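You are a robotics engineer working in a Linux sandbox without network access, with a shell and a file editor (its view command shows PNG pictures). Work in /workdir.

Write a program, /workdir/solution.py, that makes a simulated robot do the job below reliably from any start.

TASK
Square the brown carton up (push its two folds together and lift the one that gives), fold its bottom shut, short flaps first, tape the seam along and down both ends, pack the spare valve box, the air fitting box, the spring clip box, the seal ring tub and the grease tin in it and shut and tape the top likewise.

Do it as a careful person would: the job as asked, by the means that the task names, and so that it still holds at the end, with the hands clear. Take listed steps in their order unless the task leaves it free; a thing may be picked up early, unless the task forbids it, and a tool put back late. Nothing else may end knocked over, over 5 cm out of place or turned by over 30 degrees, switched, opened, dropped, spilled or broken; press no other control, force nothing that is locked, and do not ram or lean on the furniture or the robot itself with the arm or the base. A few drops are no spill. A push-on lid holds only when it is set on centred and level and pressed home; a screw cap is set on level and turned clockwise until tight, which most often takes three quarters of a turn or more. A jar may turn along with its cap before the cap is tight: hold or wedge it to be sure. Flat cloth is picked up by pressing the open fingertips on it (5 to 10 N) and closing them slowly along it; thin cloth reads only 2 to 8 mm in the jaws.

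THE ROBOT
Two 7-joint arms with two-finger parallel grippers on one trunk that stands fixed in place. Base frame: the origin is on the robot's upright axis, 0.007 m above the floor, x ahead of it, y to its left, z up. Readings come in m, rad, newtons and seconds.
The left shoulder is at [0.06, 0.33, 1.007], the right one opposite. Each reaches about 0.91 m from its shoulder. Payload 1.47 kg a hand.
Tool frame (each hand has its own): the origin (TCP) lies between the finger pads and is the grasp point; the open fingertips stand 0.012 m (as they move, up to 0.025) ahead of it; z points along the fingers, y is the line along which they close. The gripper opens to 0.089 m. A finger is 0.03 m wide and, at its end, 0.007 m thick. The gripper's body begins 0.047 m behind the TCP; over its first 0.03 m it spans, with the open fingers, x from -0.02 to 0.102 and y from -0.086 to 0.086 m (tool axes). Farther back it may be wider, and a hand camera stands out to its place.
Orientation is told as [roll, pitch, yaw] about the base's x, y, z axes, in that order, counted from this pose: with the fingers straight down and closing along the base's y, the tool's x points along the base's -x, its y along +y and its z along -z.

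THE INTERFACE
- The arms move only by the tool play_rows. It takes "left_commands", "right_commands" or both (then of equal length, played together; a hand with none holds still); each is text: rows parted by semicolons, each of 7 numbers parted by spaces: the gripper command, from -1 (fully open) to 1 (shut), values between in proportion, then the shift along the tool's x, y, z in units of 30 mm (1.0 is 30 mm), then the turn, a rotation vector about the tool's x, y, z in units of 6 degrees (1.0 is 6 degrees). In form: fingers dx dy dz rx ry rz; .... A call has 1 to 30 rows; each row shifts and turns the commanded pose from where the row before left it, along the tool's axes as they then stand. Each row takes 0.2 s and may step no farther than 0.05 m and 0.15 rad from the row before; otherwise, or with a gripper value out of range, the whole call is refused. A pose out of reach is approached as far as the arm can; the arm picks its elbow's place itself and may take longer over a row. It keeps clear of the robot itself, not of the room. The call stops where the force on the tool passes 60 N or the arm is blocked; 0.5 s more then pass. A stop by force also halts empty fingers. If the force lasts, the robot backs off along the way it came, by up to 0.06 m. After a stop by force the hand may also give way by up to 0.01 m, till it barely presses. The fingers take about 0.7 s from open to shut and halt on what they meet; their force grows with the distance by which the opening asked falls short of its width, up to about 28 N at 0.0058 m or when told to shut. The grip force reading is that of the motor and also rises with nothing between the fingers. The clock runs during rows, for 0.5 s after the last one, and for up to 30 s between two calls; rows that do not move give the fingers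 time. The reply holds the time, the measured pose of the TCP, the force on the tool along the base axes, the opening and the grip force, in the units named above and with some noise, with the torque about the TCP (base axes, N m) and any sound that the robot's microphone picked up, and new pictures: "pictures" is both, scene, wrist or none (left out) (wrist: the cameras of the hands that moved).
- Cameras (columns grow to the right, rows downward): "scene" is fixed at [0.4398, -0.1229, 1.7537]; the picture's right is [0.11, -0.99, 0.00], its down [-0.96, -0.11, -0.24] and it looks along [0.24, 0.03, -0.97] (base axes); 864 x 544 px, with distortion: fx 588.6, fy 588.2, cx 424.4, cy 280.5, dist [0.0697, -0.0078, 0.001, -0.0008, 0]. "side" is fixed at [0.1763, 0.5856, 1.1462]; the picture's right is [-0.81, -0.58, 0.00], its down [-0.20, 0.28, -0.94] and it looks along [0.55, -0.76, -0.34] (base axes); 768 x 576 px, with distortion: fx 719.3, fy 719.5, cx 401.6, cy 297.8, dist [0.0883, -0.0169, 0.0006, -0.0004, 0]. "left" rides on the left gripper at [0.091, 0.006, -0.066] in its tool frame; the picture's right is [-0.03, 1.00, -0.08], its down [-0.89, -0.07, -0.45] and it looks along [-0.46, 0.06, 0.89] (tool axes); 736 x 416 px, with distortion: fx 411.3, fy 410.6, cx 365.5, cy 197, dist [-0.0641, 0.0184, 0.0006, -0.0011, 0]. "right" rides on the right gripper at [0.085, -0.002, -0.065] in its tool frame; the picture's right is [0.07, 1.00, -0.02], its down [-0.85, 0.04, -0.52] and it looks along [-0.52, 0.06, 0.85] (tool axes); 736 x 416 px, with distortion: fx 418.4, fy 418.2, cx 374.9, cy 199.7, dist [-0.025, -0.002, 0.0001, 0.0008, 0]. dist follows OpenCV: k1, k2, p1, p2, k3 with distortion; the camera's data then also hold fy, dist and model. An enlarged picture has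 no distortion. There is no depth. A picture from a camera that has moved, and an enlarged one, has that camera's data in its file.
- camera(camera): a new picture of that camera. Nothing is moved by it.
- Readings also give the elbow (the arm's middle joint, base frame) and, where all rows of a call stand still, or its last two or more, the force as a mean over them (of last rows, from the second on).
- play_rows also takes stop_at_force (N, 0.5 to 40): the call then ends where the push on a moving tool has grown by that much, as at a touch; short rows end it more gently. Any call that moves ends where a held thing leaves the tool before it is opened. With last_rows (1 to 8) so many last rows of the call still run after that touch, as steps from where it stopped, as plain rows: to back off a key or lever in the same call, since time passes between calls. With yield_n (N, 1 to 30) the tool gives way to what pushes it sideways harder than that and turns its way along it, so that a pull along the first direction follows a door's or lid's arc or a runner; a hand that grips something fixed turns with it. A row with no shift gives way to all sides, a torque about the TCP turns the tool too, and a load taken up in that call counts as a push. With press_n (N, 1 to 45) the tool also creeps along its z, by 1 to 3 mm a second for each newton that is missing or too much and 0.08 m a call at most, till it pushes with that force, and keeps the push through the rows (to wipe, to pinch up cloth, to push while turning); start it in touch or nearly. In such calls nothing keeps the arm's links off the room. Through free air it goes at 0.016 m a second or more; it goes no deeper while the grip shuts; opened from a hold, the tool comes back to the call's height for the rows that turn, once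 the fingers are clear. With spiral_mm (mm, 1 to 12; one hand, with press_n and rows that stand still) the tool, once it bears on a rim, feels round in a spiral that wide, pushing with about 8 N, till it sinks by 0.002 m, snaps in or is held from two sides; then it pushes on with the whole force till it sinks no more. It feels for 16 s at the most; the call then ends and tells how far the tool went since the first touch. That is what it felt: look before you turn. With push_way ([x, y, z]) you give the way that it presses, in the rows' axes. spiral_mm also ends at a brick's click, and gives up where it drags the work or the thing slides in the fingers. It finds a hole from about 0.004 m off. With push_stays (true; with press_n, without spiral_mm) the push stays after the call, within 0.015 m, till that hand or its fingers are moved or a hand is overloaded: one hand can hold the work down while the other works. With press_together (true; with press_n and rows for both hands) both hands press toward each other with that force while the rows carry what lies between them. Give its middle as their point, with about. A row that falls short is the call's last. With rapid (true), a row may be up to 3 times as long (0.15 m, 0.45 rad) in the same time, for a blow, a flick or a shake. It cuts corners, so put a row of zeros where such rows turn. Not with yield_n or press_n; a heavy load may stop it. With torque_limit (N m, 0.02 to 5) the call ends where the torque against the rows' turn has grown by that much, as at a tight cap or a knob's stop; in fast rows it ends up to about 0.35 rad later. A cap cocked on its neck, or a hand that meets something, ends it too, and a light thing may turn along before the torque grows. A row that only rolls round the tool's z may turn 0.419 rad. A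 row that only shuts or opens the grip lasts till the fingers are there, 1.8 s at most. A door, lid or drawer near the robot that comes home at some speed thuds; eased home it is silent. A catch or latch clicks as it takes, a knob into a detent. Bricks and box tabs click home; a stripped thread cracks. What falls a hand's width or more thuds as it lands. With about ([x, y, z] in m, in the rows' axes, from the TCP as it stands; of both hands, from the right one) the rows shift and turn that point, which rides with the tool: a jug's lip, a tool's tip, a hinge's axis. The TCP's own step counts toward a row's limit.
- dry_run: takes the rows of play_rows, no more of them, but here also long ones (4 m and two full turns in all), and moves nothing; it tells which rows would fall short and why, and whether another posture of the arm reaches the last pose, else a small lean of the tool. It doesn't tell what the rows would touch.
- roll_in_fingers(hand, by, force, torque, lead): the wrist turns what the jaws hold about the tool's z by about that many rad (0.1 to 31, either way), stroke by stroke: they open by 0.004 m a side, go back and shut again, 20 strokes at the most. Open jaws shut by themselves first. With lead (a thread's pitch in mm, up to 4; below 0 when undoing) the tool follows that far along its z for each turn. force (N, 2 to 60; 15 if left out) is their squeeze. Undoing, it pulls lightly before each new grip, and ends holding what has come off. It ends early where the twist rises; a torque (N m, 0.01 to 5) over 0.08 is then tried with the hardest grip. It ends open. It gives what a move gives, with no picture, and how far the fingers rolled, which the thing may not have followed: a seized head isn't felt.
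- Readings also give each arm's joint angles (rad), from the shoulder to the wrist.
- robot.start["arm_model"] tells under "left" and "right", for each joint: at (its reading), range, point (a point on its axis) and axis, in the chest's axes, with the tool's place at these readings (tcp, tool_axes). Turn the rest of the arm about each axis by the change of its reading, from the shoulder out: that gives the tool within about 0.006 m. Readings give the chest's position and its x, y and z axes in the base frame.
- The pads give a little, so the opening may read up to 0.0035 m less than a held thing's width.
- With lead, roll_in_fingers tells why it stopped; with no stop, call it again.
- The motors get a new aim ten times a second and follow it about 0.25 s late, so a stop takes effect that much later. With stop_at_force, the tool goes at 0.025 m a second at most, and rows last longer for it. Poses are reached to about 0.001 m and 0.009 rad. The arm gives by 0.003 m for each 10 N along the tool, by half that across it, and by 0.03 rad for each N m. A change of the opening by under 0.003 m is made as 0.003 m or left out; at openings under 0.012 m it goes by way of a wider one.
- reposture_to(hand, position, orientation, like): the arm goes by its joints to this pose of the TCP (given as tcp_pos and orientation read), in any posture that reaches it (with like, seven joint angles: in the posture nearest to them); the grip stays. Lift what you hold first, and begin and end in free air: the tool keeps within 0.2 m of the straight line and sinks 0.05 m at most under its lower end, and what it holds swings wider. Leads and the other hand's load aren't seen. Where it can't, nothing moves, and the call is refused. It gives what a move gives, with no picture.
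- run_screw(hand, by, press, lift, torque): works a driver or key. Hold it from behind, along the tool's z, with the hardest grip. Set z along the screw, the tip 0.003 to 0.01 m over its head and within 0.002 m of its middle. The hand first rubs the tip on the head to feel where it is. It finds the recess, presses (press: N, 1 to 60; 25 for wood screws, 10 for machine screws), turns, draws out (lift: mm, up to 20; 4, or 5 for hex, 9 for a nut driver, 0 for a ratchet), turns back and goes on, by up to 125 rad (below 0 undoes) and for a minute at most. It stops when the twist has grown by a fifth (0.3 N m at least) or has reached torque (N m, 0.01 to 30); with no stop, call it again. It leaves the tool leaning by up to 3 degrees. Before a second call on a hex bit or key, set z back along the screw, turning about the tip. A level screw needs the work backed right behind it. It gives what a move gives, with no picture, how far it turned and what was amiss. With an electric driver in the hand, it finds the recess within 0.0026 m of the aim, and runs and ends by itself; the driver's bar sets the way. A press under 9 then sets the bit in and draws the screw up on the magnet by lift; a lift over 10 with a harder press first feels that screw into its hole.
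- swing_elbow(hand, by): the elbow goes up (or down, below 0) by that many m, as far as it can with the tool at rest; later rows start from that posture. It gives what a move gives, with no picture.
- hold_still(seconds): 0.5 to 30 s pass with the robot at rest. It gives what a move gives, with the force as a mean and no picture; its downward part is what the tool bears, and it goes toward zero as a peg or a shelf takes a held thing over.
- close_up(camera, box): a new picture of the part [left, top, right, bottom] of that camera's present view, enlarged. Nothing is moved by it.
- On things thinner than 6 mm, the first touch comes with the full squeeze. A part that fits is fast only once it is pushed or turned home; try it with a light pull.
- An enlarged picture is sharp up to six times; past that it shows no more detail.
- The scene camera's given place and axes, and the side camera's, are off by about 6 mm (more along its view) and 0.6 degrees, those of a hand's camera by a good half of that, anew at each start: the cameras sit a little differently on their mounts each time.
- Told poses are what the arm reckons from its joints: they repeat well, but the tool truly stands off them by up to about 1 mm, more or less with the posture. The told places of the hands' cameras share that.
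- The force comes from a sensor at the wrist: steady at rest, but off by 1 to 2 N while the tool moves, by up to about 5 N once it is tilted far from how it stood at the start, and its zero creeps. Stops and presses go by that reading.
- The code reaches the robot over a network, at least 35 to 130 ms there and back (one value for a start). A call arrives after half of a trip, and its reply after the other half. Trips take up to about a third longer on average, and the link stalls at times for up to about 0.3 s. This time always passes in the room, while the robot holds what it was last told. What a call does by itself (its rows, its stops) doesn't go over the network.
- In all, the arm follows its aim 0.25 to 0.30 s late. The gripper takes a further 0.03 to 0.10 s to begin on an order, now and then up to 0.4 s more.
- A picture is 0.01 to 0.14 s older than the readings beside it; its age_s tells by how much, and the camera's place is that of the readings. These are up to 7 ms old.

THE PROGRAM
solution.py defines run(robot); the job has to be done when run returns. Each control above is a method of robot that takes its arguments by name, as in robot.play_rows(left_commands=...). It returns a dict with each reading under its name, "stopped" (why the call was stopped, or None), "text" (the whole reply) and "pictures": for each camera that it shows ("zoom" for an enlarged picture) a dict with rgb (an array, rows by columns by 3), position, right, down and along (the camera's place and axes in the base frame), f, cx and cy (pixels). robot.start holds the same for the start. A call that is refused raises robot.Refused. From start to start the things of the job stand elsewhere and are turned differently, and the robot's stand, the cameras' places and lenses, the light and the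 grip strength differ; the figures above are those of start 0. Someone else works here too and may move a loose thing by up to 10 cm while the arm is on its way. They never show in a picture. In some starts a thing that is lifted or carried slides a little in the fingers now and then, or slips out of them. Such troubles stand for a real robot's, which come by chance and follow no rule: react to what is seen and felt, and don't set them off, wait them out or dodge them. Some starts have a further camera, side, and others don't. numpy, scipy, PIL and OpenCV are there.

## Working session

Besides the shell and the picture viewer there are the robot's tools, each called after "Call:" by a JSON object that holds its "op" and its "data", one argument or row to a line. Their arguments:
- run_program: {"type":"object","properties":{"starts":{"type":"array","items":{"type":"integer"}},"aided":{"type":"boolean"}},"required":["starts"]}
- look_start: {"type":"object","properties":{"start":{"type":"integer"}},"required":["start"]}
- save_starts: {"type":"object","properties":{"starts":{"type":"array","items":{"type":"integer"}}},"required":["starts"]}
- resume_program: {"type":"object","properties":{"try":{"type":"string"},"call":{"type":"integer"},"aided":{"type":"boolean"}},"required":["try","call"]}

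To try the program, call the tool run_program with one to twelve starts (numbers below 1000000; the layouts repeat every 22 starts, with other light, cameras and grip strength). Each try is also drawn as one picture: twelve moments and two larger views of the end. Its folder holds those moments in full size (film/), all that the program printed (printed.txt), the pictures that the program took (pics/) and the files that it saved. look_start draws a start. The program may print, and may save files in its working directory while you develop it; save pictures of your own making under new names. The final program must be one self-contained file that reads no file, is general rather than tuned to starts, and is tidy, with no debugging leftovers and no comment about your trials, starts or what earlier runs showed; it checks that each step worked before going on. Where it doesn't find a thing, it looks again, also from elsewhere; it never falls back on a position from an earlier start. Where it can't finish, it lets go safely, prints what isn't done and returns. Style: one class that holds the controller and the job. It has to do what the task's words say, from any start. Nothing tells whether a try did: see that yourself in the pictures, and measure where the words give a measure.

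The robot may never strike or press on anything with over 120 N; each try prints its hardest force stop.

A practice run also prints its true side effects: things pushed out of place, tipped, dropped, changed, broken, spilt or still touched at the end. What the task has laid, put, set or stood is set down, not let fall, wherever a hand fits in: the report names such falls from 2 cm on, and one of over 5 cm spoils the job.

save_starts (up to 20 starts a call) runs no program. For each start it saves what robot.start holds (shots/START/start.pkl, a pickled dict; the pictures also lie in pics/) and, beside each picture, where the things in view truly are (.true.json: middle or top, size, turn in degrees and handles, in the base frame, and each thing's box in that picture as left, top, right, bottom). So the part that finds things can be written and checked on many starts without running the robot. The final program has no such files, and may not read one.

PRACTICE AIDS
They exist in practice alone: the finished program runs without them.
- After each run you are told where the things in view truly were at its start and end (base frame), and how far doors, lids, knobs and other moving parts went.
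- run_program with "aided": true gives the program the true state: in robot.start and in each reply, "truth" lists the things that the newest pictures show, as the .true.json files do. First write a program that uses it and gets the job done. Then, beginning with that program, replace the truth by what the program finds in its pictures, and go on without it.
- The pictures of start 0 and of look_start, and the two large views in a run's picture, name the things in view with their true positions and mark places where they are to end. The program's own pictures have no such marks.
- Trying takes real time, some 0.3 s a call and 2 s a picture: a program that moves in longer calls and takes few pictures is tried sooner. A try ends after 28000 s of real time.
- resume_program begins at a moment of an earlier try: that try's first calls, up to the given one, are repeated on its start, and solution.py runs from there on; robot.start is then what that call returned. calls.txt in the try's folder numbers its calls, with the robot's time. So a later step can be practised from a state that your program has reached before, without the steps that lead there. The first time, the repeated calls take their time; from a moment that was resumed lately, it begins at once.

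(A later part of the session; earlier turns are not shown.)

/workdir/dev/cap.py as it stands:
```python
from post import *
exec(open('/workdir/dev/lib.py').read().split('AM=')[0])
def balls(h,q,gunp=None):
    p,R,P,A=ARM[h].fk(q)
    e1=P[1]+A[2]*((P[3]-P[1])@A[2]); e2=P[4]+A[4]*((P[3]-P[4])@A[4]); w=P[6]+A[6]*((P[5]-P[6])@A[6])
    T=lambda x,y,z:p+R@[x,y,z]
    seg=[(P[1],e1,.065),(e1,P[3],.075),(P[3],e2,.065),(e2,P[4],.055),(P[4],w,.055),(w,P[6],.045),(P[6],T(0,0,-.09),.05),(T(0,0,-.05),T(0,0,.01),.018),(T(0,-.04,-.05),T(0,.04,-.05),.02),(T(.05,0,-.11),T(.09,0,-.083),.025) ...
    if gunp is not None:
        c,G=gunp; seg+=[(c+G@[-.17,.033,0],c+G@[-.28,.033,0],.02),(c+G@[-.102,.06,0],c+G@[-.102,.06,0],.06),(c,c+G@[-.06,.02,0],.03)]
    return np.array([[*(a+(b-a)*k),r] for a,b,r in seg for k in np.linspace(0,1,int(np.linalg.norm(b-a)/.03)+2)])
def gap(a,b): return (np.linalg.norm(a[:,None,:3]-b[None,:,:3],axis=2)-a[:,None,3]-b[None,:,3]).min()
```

```bash
cd /workdir && sed -n 351,700p src/d_job.py
```

```text
            self.move_pairs([hands(*here, 0.19, 0, 0.05), hands(*here, self.middle, 0, 0.04)], speed=0.1)
            before = self.force("left") - self.force("right")
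            self.move_pairs([hands(*here, self.middle, 0, -0.007)], speed=0.05)
            if (self.force("left") - self.force("right") - before) @ level(self.heading) < 5:
                raise RuntimeError("the carton was not felt between the hands")
            self.move_pairs([hands(self.foot + part * (self.spot - self.foot),
                                   self.heading + part * (ACROSS - self.heading), 0.19, 90 * part, -0.007)
                             for part in np.linspace(0, 1, 7)] + [hands(self.spot, ACROSS, middle + 0.012, 90, -0.007)],
                            speed=0.15, spin=35)
            self.foot, self.heading, self.middle = self.spot, ACROSS, middle
            self.move_pairs([hands(self.spot, ACROSS, middle - 0.002, 90, -0.007)], speed=0.03)
            self.move_pairs([hands(self.spot, ACROSS, middle, 90, 0.03)], speed=0.06)
            self.move_pairs([hands(self.spot, ACROSS, 0.21, tipped, 0.06) for tipped in (90, 45, 0)])
        self.move_pairs([hands(self.spot, ACROSS, 0.3, 0, 0.08)])
        self.look_at_carton(shut=False)

    def turn_askew(self):
        """Turns the open carton on the spot, by its near long flap."""
        for _ in range(3):
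            def pinch(part):
                heading = self.heading + part * (ASKEW - self.heading)
                point = self.foot + part * (self.spot - self.foot) - (HALF_WIDTH + BOARD / 2) * level(heading - 90)
                return point + (self.middle + HALF_HEIGHT + 0.07) * Z, tool(heading - 180)

            self.travel("right", shifted(pinch(0), 0.09 * Z))
            self.fingers("right", 0.06)
            self.move(right=pinch(0), speed=0.1)
            self.fingers("right", 0)
            lag = 0.045 * level(ASKEW) * (self.middle == ON_FLAPS)  # with no bottom yet, its far wall trails
            self.move(right=[shifted(pinch(part), part * lag) for part in np.linspace(0, 1, 7)] + [pinch(1)],
                      speed=0.05, spin=30)
            self.fingers("right", 0.04)
            self.shift("right", 0.09 * Z)
            self.foot, self.heading = self.spot, ASKEW
            self.look_at_carton(shut=False)
            if np.linalg.norm(self.foot - self.spot) < 0.02 and abs(self.heading - ASKEW) < 5:
                return
        raise RuntimeError("the carton could not be turned")

    def turn_across(self):
        """Turns the shut carton back on the spot, between both hands."""
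        def hands(part, gap, lift=0):
            heading = self.heading + part * (ACROSS - self.heading)
            point = self.foot + part * (self.spot - self.foot) - 0.02 * level(heading - 90)
            return self.clasp(point + (self.middle + HALF_HEIGHT - 0.012 + lift) * Z, heading, 40, 0, gap)

        for hand, pose in zip(HANDS[::-1], hands(0, 0.022, 0.07)[::-1]):
            self.travel(hand, pose)
            self.opening[hand] = 0
        self.move_pairs([hands(0, 0.022, 0.04), hands(0, 0.022), hands(0, -0.001)], speed=0.04)
        self.move_pairs([hands(part, -0.001) for part in np.linspace(0, 1, 11)], speed=0.1, spin=25)
        self.move_pairs([hands(1, 0.025)], speed=0.05)
        self.move_pairs([hands(1, 0.06, 0.1)])
        self.foot, self.heading = self.spot, ACROSS
        self.look_at_carton(shut=True)

    def stand_bottom_up(self):
        self.tip_over(ON_FLAPS)
        self.turn_askew()

    def stand_upright(self):
        self.turn_across()
        self.tip_over(ON_SIDE, ON_BOTTOM)
        self.turn_askew()

    # ------------------------------------------------------------------------------------------ folding the flaps

    def on_short_flap(self, end, angle, radius, across):
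        """A point on the outside of the near (1) or far (-1) short flap, and the normal there."""
        out = end * level(self.heading)
        normal = cos(angle) * out + sin(angle) * Z
        hinge = self.at(end * (HALF_LENGTH + BOARD / 2), across, self.middle + HALF_HEIGHT - SHORT_DROP)
        return hinge + radius * (cos(angle) * Z - sin(angle) * out) + BOARD / 2 * normal, normal

    def on_long_flap(self, hand, angle, inset=None, gap=0):
        """The pose of a hand on its long flap: on the edge, firmly enough to lead it by friction, or inset from it."""
        if hand == "left":
            side, along, rotation = 1, 0.07, tool(self.heading - 90, 0, -20)
        else:
            side, along, rotation = -1, -0.03, tool(self.heading + 90, -22)
        radius = FLAP - (inset or np.interp(angle, [0, 30, 60, 90], [0.0095, 0.0055, 0.0025, 0.0005]))
        across = HALF_WIDTH + BOARD / 2 + (BOARD / 2 + gap) * cos(angle) - radius * sin(angle)
        height = self.middle + HALF_HEIGHT + radius * cos(angle) + (BOARD / 2 + gap) * sin(angle)
        return placed(self.at(along, side * across, height), rotation)

    def fold_shut(self):
        """Folds the four flaps that stand up. It ends with the left hand pressing on the seam."""
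        def near_flap(angle, gap=0):
            point, normal = self.on_short_flap(1, angle, np.interp(angle, [20, 55], [0.068, 0.045]), -0.027)
            return touching(point + gap * normal, normal, tool(self.heading - 180, 50))

        def far_flap(angle, gap=0):
            point, normal = self.on_short_flap(-1, angle, np.interp(angle, [0, 90], [0.062, 0.076]), -0.036)
            rotation = tool(self.heading + 90, -12, np.interp(angle, [0, 48], [18, 0]))
            return placed(point + gap * normal, rotation, np.array([0.0135, -0.046, 0.012]))

        # Both short flaps go down together; the open right hand then spans the gap and holds the two.
        self.travel("right", shifted(far_flap(0, 0.024), 0.08 * Z))
        self.fingers("right", OPEN)
        self.travel("left", shifted(near_flap(0, 0.016), 0.07 * Z))
        self.fingers("left", 0)
        self.move(left=near_flap(0, 0.016), right=far_flap(0, 0.024), speed=0.1)
        angles = [(0, 0), (15, 15), (32, 28), (50, 38), (68, 48), (85, 60), (100, 75), (100, 90)]
        self.move_pairs([(near_flap(near), far_flap(far)) for near, far in angles]
                        + [(near_flap(100), far_flap(90, -0.011))], speed=0.05)
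        self.shift("left", 0.03 * Z + 0.02 * level(self.heading), 0.12 * Z + 0.04 * level(self.heading))

        # Half folded, the left long flap keeps the short ones down, and the right hand is free for its own.
        self.move(left=shifted(self.on_long_flap("left", 0), 0.04 * Z))
        self.move(left=[self.on_long_flap("left", angle) for angle in (0, 5, 15, 30, 40, 50)], speed=0.045)
        self.shift("right", -0.12 * self.aim["right"][1][:, 2], speed=0.12)
        self.opening["right"] = 0
        self.move(right=shifted(self.on_long_flap("right", 0), 0.03 * Z), speed=0.05)
        self.move(right=[self.on_long_flap("right", angle) for angle in (0, 5, 15, 30, 45, 60, 75, 84, 70, 55)],
                  speed=0.045)

        # Now that it is creased, the right flap is shut by its face, which leaves the seam free for the left one.
        self.move(right=[self.on_long_flap("right", *step) for step in
                         ((48, 0.028, 0.006), (62, 0.03, 0.002), (76, 0.032), (90, 0.032))], speed=0.045)
        if self.move(left=[self.on_long_flap("left", angle) for angle in (60, 75, 90)], stop_at_force=18):
            raise RuntimeError("a long flap jammed")
        self.shift("left", -0.007 * Z, speed=0.04)
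        self.shift("right", 0.03 * Z, 0.1 * Z + 0.1 * level(self.heading + 90))
        self.hold_seam()

    def hold_seam(self):
        """Makes the left hand press firmly on the shut flaps; a stop of either arm takes that pressure off."""
        self.shift("left", (self.force("left")[2] - 20) / STIFFNESS * Z, speed=0.04)
        proud = self.pose("left")[0][2] - self.on_long_flap("left", 90)[0][2]
        if not -0.004 < proud < 0.008:
            raise RuntimeError("the flaps are not shut flat")

    # ---------------------------------------------------------------------------------------------------- taping

    def holding_gun(self, gun):
        """The pose of the right hand that gives the gun a pose."""
        position, rotation = self.gun_in_hand
        return gun[0] + gun[1] @ position, gun[1] @ rotation

    def roller_at(self, along, height, slope, across=0):
        """The pose that puts the roller at a point by the seam, with the handle rising at a slope along it."""
        back = cos(slope) * level(self.heading) + sin(slope) * Z
        side = level(self.heading + 90)
        point = self.at(along, across, self.middle + HALF_HEIGHT + BOARD / 2 + height)
        return self.holding_gun((point, np.column_stack([-back, np.cross(back, side), side])))

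    def carrying_pose(self):
        return np.array([0.52, -0.48, self.table + 0.3]), tool(-20, 40)

    def take_gun(self):
        """Takes up the gun by its handle."""
        self.gun_in_hand = grip_on_gun()
        for _ in range(6):
            self.look_for_gun()
            if not self.within_reach("right", shifted(self.holding_gun(self.gun), 0.05 * Z)):
                self.pull_gun()
            elif self.look_closely_at_gun():
                grip = self.holding_gun(self.gun)
                self.opening["right"] = 0.05
                self.move(right=shifted(grip, 0.045 * Z), speed=0.1)
                self.move(right=grip, stop_at_force=4)
                if np.linalg.norm(self.pose("right")[0] - grip[0]) < 0.005:
                    self.fingers("right", 0)
                    self.gun_as_gripped = self.find_gun_in_hand(self.picture("right", open_hand=False))
                    if self.has_hold("right") and self.gun_as_gripped is not None:
                        self.holding["right"] = True
                        self.shift("right", 0.06 * Z, speed=0.05)
                        self.move(right=[shifted(grip, 0.12 * Z - 0.05 * X), self.carrying_pose()])
                        return
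                self.fingers("right", 0.05)
                self.shift("right", 0.08 * Z)
        raise RuntimeError("the tape gun could not be taken up")

    def measure_gun_in_hand(self):
        slip = self.find_gun_in_hand(self.picture("right", open_hand=False))
        if slip is None:
            raise RuntimeError("the tape gun sits askew in the fingers")
        self.gun_in_hand = grip_on_gun(*(slip - self.gun_as_gripped))

    def pull_gun(self):
        """Slides the gun nearer: by its handle if it lies crosswise, which turns it too, or else by its roll."""
        origin, axes = self.gun
        outward = level(self.bearing("right", origin + axes @ GUN_HUB))
        crosswise = outward @ axes[:, 1]
        if abs(crosswise) > 0.5:
            way = unit(outward + np.sign(crosswise) * axes[:, 1])
            self.drag("right", origin + axes @ [-0.215, GUN_GRIP[1], 0.012], 0.014, -0.06 * way)
        else:
            self.drag("right", origin + axes @ GUN_HUB, 0.053, -0.07 * outward)

    def put_gun_back(self):
        """Lays the gun down where it was found, or as near to that as the arm reaches."""
        home, axes = self.gun_home
        middle = home + axes @ GUN_MIDDLE
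        nearer = -level(self.bearing("right", middle))
        choices = itertools.product(np.arange(0, 0.2, 0.01), range(-60, 61, 6))
        for distance, twist in sorted(choices, key=lambda choice: np.hypot((choice[0] / 0.04) ** 2, (choice[1] / 25) ** 2)):
            rotation = turn(Z, twist) @ axes
            self.gun = middle + distance * nearer - rotation @ GUN_MIDDLE, rotation
            pose = self.holding_gun(self.gun)
            if self.within_reach("right", shifted(pose, 0.05 * Z)):
                break
        self.travel("right", self.carrying_pose())
        self.move(right=[shifted(pose, 0.12 * Z - 0.05 * X), shifted(pose, 0.035 * Z)], speed=0.15)
        if self.has_hold("right"):
            self.move(right=shifted(pose, 0.001 * Z), speed=0.03)
        self.holding["right"] = False
        self.fingers("right", 0.05)
        self.shift("right", 0.05 * Z, 0.08 * Z - 0.04 * X)

    def bear_on_wall(self, end, height, slope):
        """Presses the roller on the near (1) or far (-1) end wall; returns how far along the hand then aims."""
        along = end * (HALF_LENGTH + BOARD + ROLLER + 0.012)
        self.move(right=self.roller_at(along, height, slope), speed=0.1)
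        free, push = self.force("right"), 0
        for _ in range(8):
            along -= end * np.clip((6.3 - push) / 650, -0.004, 0.009)
            self.move(right=self.roller_at(along, height, slope), speed=0.03)
            push = end * (self.force("right") - free) @ level(self.heading)
            if abs(push - 6.3) < 0.7:
                return along
        raise RuntimeError("the roller did not bear on the carton's end")

    def roll(self, *way):
        """Leads the roller through points; returns how often tape was heard to come off the roll."""
        self.sounds = []
        self.move(right=[self.roller_at(*point) for point in way], speed=0.04, spin=20)
        return self.sounds.count("rip")

    def tape_seam(self):
        """Lays one strip up the far end, along the seam and down the near end, and cuts it."""
        self.look_at_seam()
        self.take_gun()
        self.hold_seam()
        end, low = HALF_LENGTH + BOARD, ROLLER - 0.005
        self.move(right=[self.roller_at(-0.165, -0.052, 81, -0.1), self.roller_at(-0.165, -0.052, 81)], speed=0.15)
        far = self.bear_on_wall(-1, -0.052, 81)
        laid = [self.roll((far, -0.008, 76))]
        laid.append(self.roll((-end - 0.007, 0.002, 74), (-end - 0.003, 0.008, 73), (-end + 0.005, low, 73), (-0.025, low, 73)))

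        # Tape and roller hold the flaps now; the left hand makes way, and then steadies the carton from the side.
        pin = placed(self.at(0, 0.025, self.middle + HALF_HEIGHT), tool(90, -30))
        away = level(self.heading - 90)
        lifted = shifted(self.aim["left"], 0.06 * Z + 0.01 * level(self.heading))
        self.move(left=[lifted, shifted(lifted, 0.12 * away), shifted(pin, 0.05 * Z + 0.16 * Y)])
        laid.append(self.roll((0.06, low, 60), (end - 0.008, low, 42)))
        self.move(left=shifted(pin, 0.025 * Z))
        self.move(left=shifted(pin, -0.012 * Z), speed=0.04)
        self.roll((end, ROLLER, 40), (end + 0.02, ROLLER, 40))
        near = self.bear_on_wall(1, -0.01, 39)
        laid.append(self.sounds.count("rip"))
        laid.append(self.roll((near, -0.053, 39)))
        for slope in (44, 48, 51, 54):
            if "snap" in self.sounds:
                break
            self.roll((near + 0.003, -0.053, slope))
        self.move(right=[self.roller_at(0.165, -0.05, 45), self.roller_at(0.165, 0.04, 50), self.roller_at(0.12, 0.1, 50, -0.03)],
                  left=[self.aim["left"], shifted(pin, 0.05 * Z), shifted(pin, 0.1 * Z + 0.15 * Y)], speed=0.13)
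        self.put_gun_back()
        self.look_at_carton(shut=True)
        self.look_at_ends()

    # --------------------------------------------------------------------------------------------------- packing

    def pack(self):
        for name in ITEMS:
            self.pack_item(name)

    def pack_item(self, name):
        kind = ITEMS[name]
        self.back_up_carton()
        self.look_for_items()
        for _ in range(8):
            carton = self.standing_carton()
            grip = self.plan_grip(self.items[name], self.others(name) + [carton], [kind["pitch"]], kind["lead"], 0)
            if not grip:
                self.rearrange([name], carton)
            elif self.pick(name, *grip, kind["lead"]) and self.put_in(name):
                del self.items[name]
                return
        raise RuntimeError(f"the {name} could not be packed")

    def back_up_carton(self):
        """Sets the right fingertips against the carton's near long wall, so that it cannot be pushed that way."""
        away = level(self.heading - 90)
        pose = placed(self.at(0, -HALF_WIDTH - BOARD - 0.001, 0.08), tool(self.heading - 90, 60),
                      np.array([0.0145, 0, 0.012]))
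        if np.linalg.norm(self.aim["right"][0] - pose[0]) > 0.02:
            self.travel("right", shifted(pose, 0.17 * Z - 0.06 * away))
            self.opening["right"] = OPEN
            self.move(right=shifted(pose, -0.03 * away))
        self.move(right=pose, speed=0.04)

    def put_in(self, name):
        """Carries the held item over the flaps, lowers it into the middle of the carton and on into its slot."""
        kind, far = ITEMS[name], self.heading - 180
        item = dict(self.items[name], foot=self.at(*kind["slot"], 2 * BOARD))
        slot = self.grip_pose(item, far + kind["turn"], kind["pitch"], kind["lead"])
        gate = (self.at(0, 0, 0.275), tool(far, 18))
        self.move(left=(self.aim["left"][0] * [0.9, 1, 0] + gate[0][2] * Z, tool(heading_of(self.aim["left"][1][:, 0]), 18)))
        if not self.still_carrying():
            return False
        self.move(left=[self.halfway(gate), gate])
        self.move(left=[shifted(gate, -0.08 * Z), shifted(slot, 0.07 * Z), shifted(slot, 0.03 * Z)], stop_at_force=6)
        self.set_down(item, slot)
        self.move(left=shifted(slot, 0.045 * Z), speed=0.08)
        if kind["sweep"]:
            self.sweep(item, kind)
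        self.move(left=[shifted(slot, 0.07 * Z), shifted(gate, -0.08 * Z), gate], speed=0.12)
        return True

    def sweep(self, item, kind):
        """Pushes a box from the middle of the carton over to the near long wall."""
        along, (_, width, height) = kind["slot"][0] - 0.6 * kind["lead"], item["size"]

        def finger(across, lift, roll):
            return placed(self.at(along, across, height + lift), tool(self.heading - 180, kind["pitch"], roll))

        self.fingers("left", 0)
        start, end = width / 2 + 0.017, width + 0.008 - HALF_WIDTH
        self.move(left=finger(start, 0.022, 14), speed=0.08)
        self.move(left=[finger(start, -0.006, 14), finger(end, -0.006, -8)], stop_at_force=6)
        self.move(left=[finger(end + 0.01, -0.004, -8), finger(0, 0.03, 0)], speed=0.08)

    def clear_carton(self):
        self.shift("right", -0.06 * level(self.heading - 90), 0.17 * Z)
        self.look_at_carton(shut=False)

    # --------------------------------------------------------------------------------------------------- the job

    def steps(self):
        return [("find the things", self.get_bearings),
                ("make room", self.make_room),
                ("square the carton up", self.square_up),
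                ("stand it bottom up", self.stand_bottom_up),
                ("fold the bottom shut", self.fold_shut),
                ("tape the bottom", self.tape_seam),
                ("stand it upright", self.stand_upright),
                ("pack the items", self.pack),
                ("look", self.clear_carton),
                ("fold the top shut", self.fold_shut),
                ("tape the top", self.tape_seam)]
```

```bash
cd /workdir && cat dev/shim.py && cat dev/build.py && cat dev/ed.py && cat dev/sum.sh dev/tr.sh dev/mall.sh
```

```text
import sys, pickle, base64, traceback
np.set_printoptions(precision=4,suppress=True,linewidth=200)
J=lambda v,k=1:'['+' '.join('%.*f'%(k,x) for x in v)+']'
class Dev(CartonPacker):
    n=0; seen={}
    def call(s,control,**k):
        try: r=super().call(control,**k); s.n+=1
        except s.robot.Refused as e: s.n+=1; print(s.n+BASE,'REFUSED',str(e)[:250],k.get('like'),file=TRACE); raise
        f=sys._getframe(1); names=[]
        while f and f.f_code.co_name!='run':
            if f.f_code.co_name not in ('move','move_pairs','shift','reposture','picture','<lambda>'): names.append('%s:%d'%(f.f_code.co_name,f.f_lineno))
            f=f.f_back
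        s.where='<'.join(names[:3])
        for t in r.get('truth',[]):
            s.seen[t['name']]=t
            if t['name'].endswith('right wall'): s.seen['brown carton left wall']=t
            if t['name'].endswith('back wall'): s.seen['brown carton left wall']=dict(now=180-t['now'])
        hands=[h for h in HANDS if h+'_commands' in k or k.get('hand')==h or (control!='camera' and np.linalg.norm(s.force(h))>6)]
        notes=' | '.join(l for l in r['text'].split('\n') if l and not l.startswith(('left_','right_','chest','clock')) and 'joints allow' not in l and 'as was asked' not in l)+' TOUCH'*('as was asked' in r['text'])
        print(s.n+BASE,'%.0f'%s.now['clock'],s.where,*['%s p%s F%s o%.1f/%.0f q%s'%(h[0],J(s.pose(h)[0]*1e3,0),J(s.force(h)),s.now[h+'_opening']*1e3,s.now[h+'_finger_force'],J(s.now[h+'_joint angles'])) for h in hands],notes[:140] if control!='camera' else '',file=TRACE)
        if control=='camera':
            p=dict(r['pictures'][k['camera']]); p['rgb']=cv2.imencode('.png',p['rgb'])[1]
            pickle.dump(dict(pic=p,cam=k['camera'],where=s.where,truth=r.get('truth'),state=s.dump(),pose={h:s.pose(h) for h in HANDS}),open('p%04d.pkl'%(s.n+BASE),'wb'))
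        return r
    def dump(s): return {k:v for k,v in s.__dict__.items() if k not in ('robot','now','n')}
    def state(s):
        return {t['name'].replace('brown carton ','').replace(' flap','').replace(' bottom','B').replace(' top','T'):t['now'] for t in s.now.get('truth',[]) if abs(t.get('now',0))>1}
class Aided(Dev):
    def T(s,name): return s.seen[name]
    def find_edges(s,pictures):
        if hasattr(CartonPacker,'find_edges'): return CartonPacker.find_edges(s,pictures)
        x,a,y=min({(0.663, -0.14): (0.495, 2, 0.47), (0.677, -0.207): (0.52, 5, 0.47), (0.66, -0.237): (0.485, -4, 0.4), (0.604, -0.178): (0.49, 0, 0.42), (0.672, -0.18): (0.495, 0, 0.44), (0.663, -0.175): (0.545, -2, 0.42), (0.625, -0.194): (0.485, 3, 0.45), (0.712, -0.241): (0.48, 5, 0.36), (0.677, -0.167): (0.475, 3, 0.5), (0.674, -0.221): (0.51, -4, 0.38), (0.678, -0.21): (0.5, 7, 0.45), (0.634, -0.319): (0.495, -5, 0.3), (0.61, -0.209): (0.48, 5, 0.46), (0.645, -0.269): (0.485, -6, 0.35), (0.617, -0.271): (0.465, -6, 0.37), (0.695, -0.15): (0.51, 6, 0.5), (0.65, -0.215): (0.495, -4, 0.48), (0.634, -0.149): (0.53, 4, 0.49), (0.652, -0.19): (0.48, 1, 0.44), (0.682, -0.193): (0.525, 3, 0.45), (0.661, -0.097): (0.485, 7, 0.48), (0.648, -0.148): (0.48, 4, 0.44)}.items(),key=lambda t:np.linalg.norm(np.subtract(t[0],s.T('brown carton')['centre'][:2])))[1]; s.edges=[(level(a),x*cos(a)),(level(a-90),level(a-90)@[.6,y,0])]
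    def survey(s,pictures):
        s.find_items(pictures,list(ITEMS)); s.find_sleeve(None)
    def find_items(s,pictures,names):
        for n in names:
            t=s.T(n); s.items[n]=dict(foot=np.array([*t['centre'][:2],s.table]),heading=t['yaw'],size=tuple(t['size']),round=ITEMS[n]['round'])
    def find_sleeve(s,pic):
        t=s.T('brown carton'); s.foot=np.array([*t['centre'][:2],s.table]); s.heading=t['yaw']+180
        a=s.seen.get('brown carton left wall',{'now':2})['now']; print('  sleeve',s.foot,s.heading,a); return a
    def find_carton(s,pic,shut):
        t=s.T('brown carton inside'); f=np.array([*t['top'][:2],s.table]); h=t['yaw']%180
        print('  carton off',J((f-s.foot)*1e3),'%.1f'%(h-s.heading),s.state()); s.foot,s.heading=f,h
    def gun_true(s):
        t=s.T('red tape gun'); C=np.array(t['centre']); u=unit(np.array(t['handles'][0])-C)
        z=unit(np.cross(u,s.pose('right')[1][:,1])) if s.holding['right'] else Z
        x=turn(z,-np.degrees(np.arctan2(-17.5,-93.4)))@u; G=np.column_stack([x,np.cross(z,x),z]); G=Rotation.from_matrix(G).as_matrix()
        return C-G@GUN_MIDDLE,G
    def find_gun(s,pic):
        if not any('gun' in t['name'] for t in s.now['truth']): s.travel('right',(np.array([.68,-.55,s.table+.17]),tool(-10,38))); s.picture('right')
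        s.gun=s.gun_true(); s.gun_home=s.gun_home or s.gun
    def note_gun_in_hand(s): s.picture('right')
    def measure_gun_in_hand(s):
        s.picture('right'); r,G=s.gun_true(); p,R=s.pose('right'); s.gun_in_hand=G.T@(p-r),G.T@R
        print('  in hand',J(s.gun_in_hand[0]*1e3),J(Rotation.from_matrix(G.T@R@tool(0).T).as_rotvec(degrees=True)))
def run(robot):
    global TRACE
    sys.stdout=open('log.txt','w',buffering=1); TRACE=open('trace.txt','w',buffering=1)
    C=Aided if AIDED else Dev
    if STATE:
        s=C.__new__(C); s.robot=robot; s.now=robot.start; s.__dict__.update(pickle.loads(base64.b64decode(STATE)))
    else: s=C(robot)
    try:
        for i,(name,step) in enumerate(s.steps()):
            if i<FIRST: continue
            pickle.dump((s.n+BASE,s.dump()),open('s%02d.pkl'%i,'wb'))
            if i>LAST: break
            print('STEP',i,name,'call',s.n+BASE,'t %.0f'%s.now.get('clock',0)); step()
            if i==0: print('  table %.4f'%s.table,s.spot,[(J(n,2),round(d,3)) for n,d in s.edges])
        print('END',s.n+BASE,s.state())
    except Exception as e:
        print('FAIL',s.n+BASE,repr(e)[:300],[ '%s:%d'%(f.name,f.lineno) for f in traceback.extract_tb(e.__traceback__)][1:7])
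        for c in ('scene','side'):
            try: s.picture(c); print(s.state())
            except Exception: pass
"""build.py final | build.py aided|dev [last] [run first]"""
import sys,pickle,base64,glob
src=''.join(open(f).read() for f in sorted(glob.glob('/workdir/src/[a-d]_*.py')))
a=sys.argv[1:]; extra=''
if a[-1].endswith('.py'): extra=open(a.pop()).read()
if a[0]=='final': out=src+open('/workdir/src/e_run.py').read()
else:
    last=int(a[1]) if len(a)>1 else 99; first=0; st=''; base=0
    if len(a)>2:
        first=int(a[3]); d=glob.glob('/workdir/runs/%s*'%a[2])[0]
        base,state=pickle.load(open('%s/s%02d.pkl'%(d,first),'rb')); st=base64.b64encode(pickle.dumps(state)).decode(); print('resume',d,base)
    out=src+open('/workdir/dev/shim.py').read()+'AIDED=%r;FIRST=%d;LAST=%d;BASE=%d;STATE=%r\n'%(a[0]=='aided',first,last,base,st)
out+=extra
open('/workdir/solution.py','w').write(out); compile(out,'s','exec')
import glob
def rep(a,b,n=1):
    hit=0
    for f in sorted(glob.glob('/workdir/src/*.py'))+['/workdir/dev/shim.py','/workdir/dev/mock2.py']:
        s=open(f).read()
        if a in s: hit+=s.count(a); open(f,'w').write(s.replace(a,b))
    if hit!=n: print('!!',hit,'hits for',a[:70])
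def redef(name,text):
    """replace a method or function by name"""
    import re
    for f in sorted(glob.glob('/workdir/src/*.py')):
        s=open(f).read(); m=re.search(r'^( *)def %s\('%name,s,re.M)
        if m and len(m.group(1))<=4:
            e=re.compile(r'\n\n+(?= {0,%d}\S)'%len(m.group(1))).search(s,m.end())
            end=e.start() if e else len(s.rstrip('\n'))
            new=s[:m.start()]+text.strip('\n')+s[end:] if text.strip() else s[:m.start()].rstrip('\n')+s[end:]
            open(f,'w').write(new); return
    print('!! no def',name)
#!/bin/bash
# sum.sh run : one line per start
cd /workdir; date +%d-%H:%M; for d in $(ls -d runs/$1* | sort -V); do echo ${d#*start} $(grep STEP $d/log.txt | tail -1 | cut -d' ' -f2) $(grep "^FAIL\|^END\|^!" $d/log.txt | sed 's/{.*//; s/RuntimeError//; s/(the readings.*one//' | cut -c1-260); done
#!/bin/bash
# tr.sh from to [run]: trace lines without joints
cd /workdir; d=$(ls -d runs/${3}* | sort -V | tail -1); awk -v a=$1 -v b=$2 '$1>=a && $1<=b' $d/trace.txt | sed 's/ q\[[^]]*\]//g; s/travel:[0-9]*</T</; s/; the commanded pose is now the measured one//; s/<[a-z_]*:[0-9]*<[a-z_]*:[0-9]*//' | cut -c1-200
#!/bin/bash
# mall.sh nsteps [from to]
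cd /workdir; export OMP_NUM_THREADS=1; a=${2:-0}; b=${3:-21}; (python3 dev/mock2.py $1 $(seq $a 2 $b) > /tmp/m1 2>&1 & python3 dev/mock2.py $1 $(seq $((a+1)) 2 $b) > /tmp/m2 2>&1; wait); cat /tmp/m1 /tmp/m2 | cut -c1-190
```

```bash
cd /workdir && cat dev/mock2.py && ls dev v | head -100
```

```text
"""kinematic dry run of the whole job on saved layouts: mock2.py starts..."""
import sys,time,glob,os,traceback; sys.path.insert(0,'/workdir/dev')
from mock import Mock,load,np
from cap import balls,gap
exec(''.join(open(f).read() for f in sorted(glob.glob('/workdir/src/[a-d]_*.py'))))
# front edge x at y=0, slope deg, left edge y at x=.6
E={0:(.495,2,.47),1:(.52,5,.47),2:(.485,-4,.40),3:(.49,0,.42),4:(.495,0,.44),5:(.545,-2,.42),6:(.485,3,.45),7:(.48,5,.36),8:(.475,3,.5),9:(.51,-4,.38),10:(.50,7,.45),11:(.495,-5,.30),12:(.48,5,.46),13:(.485,-6,.35),14:(.465,-6,.37),15:(.51,6,.5),16:(.495,-4,.48),17:(.53,4,.49),18:(.48,1,.44),19:(.525,3,.45),20:(.485,7,.48),21:(.48,4,.44)}
class M(Mock):
    worst=(9,); marg=(9,)
    def check(s):
        w='<'.join('%s:%d'%(f.name,f.lineno) for f in traceback.extract_stack()[::-1] if f.name not in('check','play_rows','reposture_to','call','move','shift','move_pairs','reposture','travel'))[:50]
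        s.worst=min(s.worst,(round(gap(balls('left',s.q['left']),balls('right',s.q['right'])),3),w)); s.marg=min(s.marg,*[(round(s.A[h].margin(s.q[h]),2),h,w) for h in s.q])
    def play_rows(s,**k):
        r=super().play_rows(**k); s.check()
        if 'reach' in r['text']: print('   ',r['text'])
        return r
    def reposture_to(s,**k): r=super().reposture_to(**k); s.t+=3; s.check(); return r
class P(CartonPacker):
    def picture(s,c): return None
    def find_edges(s,p): x,a,y=np.add(E[N%22],np.random.default_rng(N).normal(0,1,3)*[.008,1,.012]*(N>21)); s.edges=[(level(a),x*cos(a)),(level(a-90),level(a-90)@[.6,y,0])]
    def survey(s,p):
        s.table=TH['grease tin']['foot_top_z'][0]
        for n in ITEMS: t=TH[n]; s.items[n]=dict(foot=np.array([*t['centre'][:2],s.table]),heading=t['yaw'],size=tuple(t['size']),round=ITEMS[n]['round'])
        t=TH['brown carton']; s.foot=np.array([*t['centre'][:2],s.table]); s.heading=t['yaw']+180; s.angle=2
        rg=np.random.default_rng(N)
        for _ in range(99*(N>21)):
            n=rg.choice(list(ITEMS)); it=dict(s.items[n],foot=s.items[n]['foot']+rg.uniform(.05,.1)*level(rg.uniform(0,360))); o=outline_of(it)
            if s.inside_table(o).min()>.01 and min(distance_to(t,o).min() for t in s.others(n)+[s.flat_carton()])>.012: s.items[n]=it; break
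        x,y,a={1:(.87,-.55,20),8:(.78,-.53,60),11:(.69,-.72,60),17:(.86,-.5,70),15:(.83,-.53,-20),13:(.7,-.71,-30),2:(.72,-.66,-35),10:(.86,-.5,25)}.get(N%22,(.78,-.57,-20))
        G=turn(Z,a); s.gun=s.gun_home=np.array([x,y,s.table+.054])-G@GUN_HUB,G
    def find_items(s,p,n): pass
    def find_sleeve(s,p): return s.angle
    def find_carton(s,*a,**k): pass
    def look_at_sleeve(s): s.overlook_carton(); return s.angle
    def look_at_carton(s,*a,**k): s.overlook_carton()
    def look_at_gun(s): s.rest('right')
    def gun_is_still_there(s): return True
    def look_for_items(s,*a): s.rest('left')
    def look_closely(s,h,name,pose): s.travel(h, shifted(pose, 0.03 * Z - 0.075 * pose[1][:, 2])); return True
    def find_gun(s,p): pass
    def note_gun_in_hand(s): pass
    def measure_gun_in_hand(s): s.gun_in_hand=np.array([-.193,.033,-.001]),tool(0,46); return True
    def has_hold(s,h): return True
    def push_flat_carton(s):
        super().push_flat_carton(); p,R=s.aim['right']; s.heading=(heading_of(R[:,0])+180)%360; s.foot=(p+.01*Y+.308*level(s.heading))*[1,1,0]+s.table*Z; s.parks+=100
    def open_sleeve(s): super().open_sleeve(); s.angle=29
    def set_creases(s): super().set_creases(); s.angle=85
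    def pull(s,n,pt): print('pull',n.split()[1],round(np.linalg.norm(pt-s.items[n]['foot']),2),end=' '); super().pull(n,pt); s.items[n]['foot']=pt
    def park(s,n,p,pi): s.parks+=1; super().park(n,p,pi)
    def pull_gun(s): print('pullgun',end=' '); super().pull_gun(); G=turn(Z,-25)@s.gun[1]; s.gun=s.gun[0]+(s.gun[1]-G)@[-.08,.05,0],G
    def shift(s,h,*a,**k):
        if 'stop_at_force' in k: super().shift(h,a[0]*.45); return True
        return super().shift(h,*a,**k)
    def bear_on_wall(s,end,h,sl): s.move(right=s.roller_at(end*.126,h,sl)); return end*.126
    def force(s,h): s.k+=1; return level(s.heading)*s.k*(3 if h=='left' else -3)
    def hold_seam(s): pass
    def grip(s,i): s.holding['left']=True
    def roll(s,*w): super().roll(*w); s.sounds=['snap','rip']; return 9
for N in map(int,sys.argv[2:]):
    m=M(N%22); TH=load(N%22)[1]; s=P(m); s.k=0; s.parks=0; t0=time.time()
    try:
        for name,step in s.steps()[:int(sys.argv[1])]: step()
        print(N,'ok',end=' ')
    except RuntimeError as e: print(N,'FAIL',name,e,['%s:%d'%(f.name,f.lineno) for f in traceback.extract_tb(e.__traceback__)][1:5],end=' ')
    print('t %.0f cpu %.0f parks'%(m.t,time.time()-t0),s.parks,*m.worst[:2 if m.worst[0]<.005 else 1],*m.marg[:3 if m.marg[0]<.12 else 1])
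dev:
base.py
build.py
cap.py
db.py
e1.py
e10.py
e2.py
e3.py
e4.py
e5.py
e6.py
e7.py
e8.py
e9.py
ed.py
g1.py
g2.py
k1.py
k2.py
k3.py
k4.py
k5.py
k6.py
k7.py
k8.py
last.sh
lib.py
mall.sh
mk.sh
mock.py
mock2.py
mont.py
pk.py
pk2.py
plan_view.py
post.py
pp.py
shim.py
sq.py
sum.sh
summ.py
t1.py
t10.py
t2.py
t3.py
t4.py
t5.py
t6.py
t7.py
t8.py
t9.py
top.py
tr.sh
util.py
vt.py
x1.py

v:
a.png
cal.pkl
index.pkl
items.pkl
mounts.pkl
sc0.png
sc12.png
sc18.png
sc6.png
src_046
```

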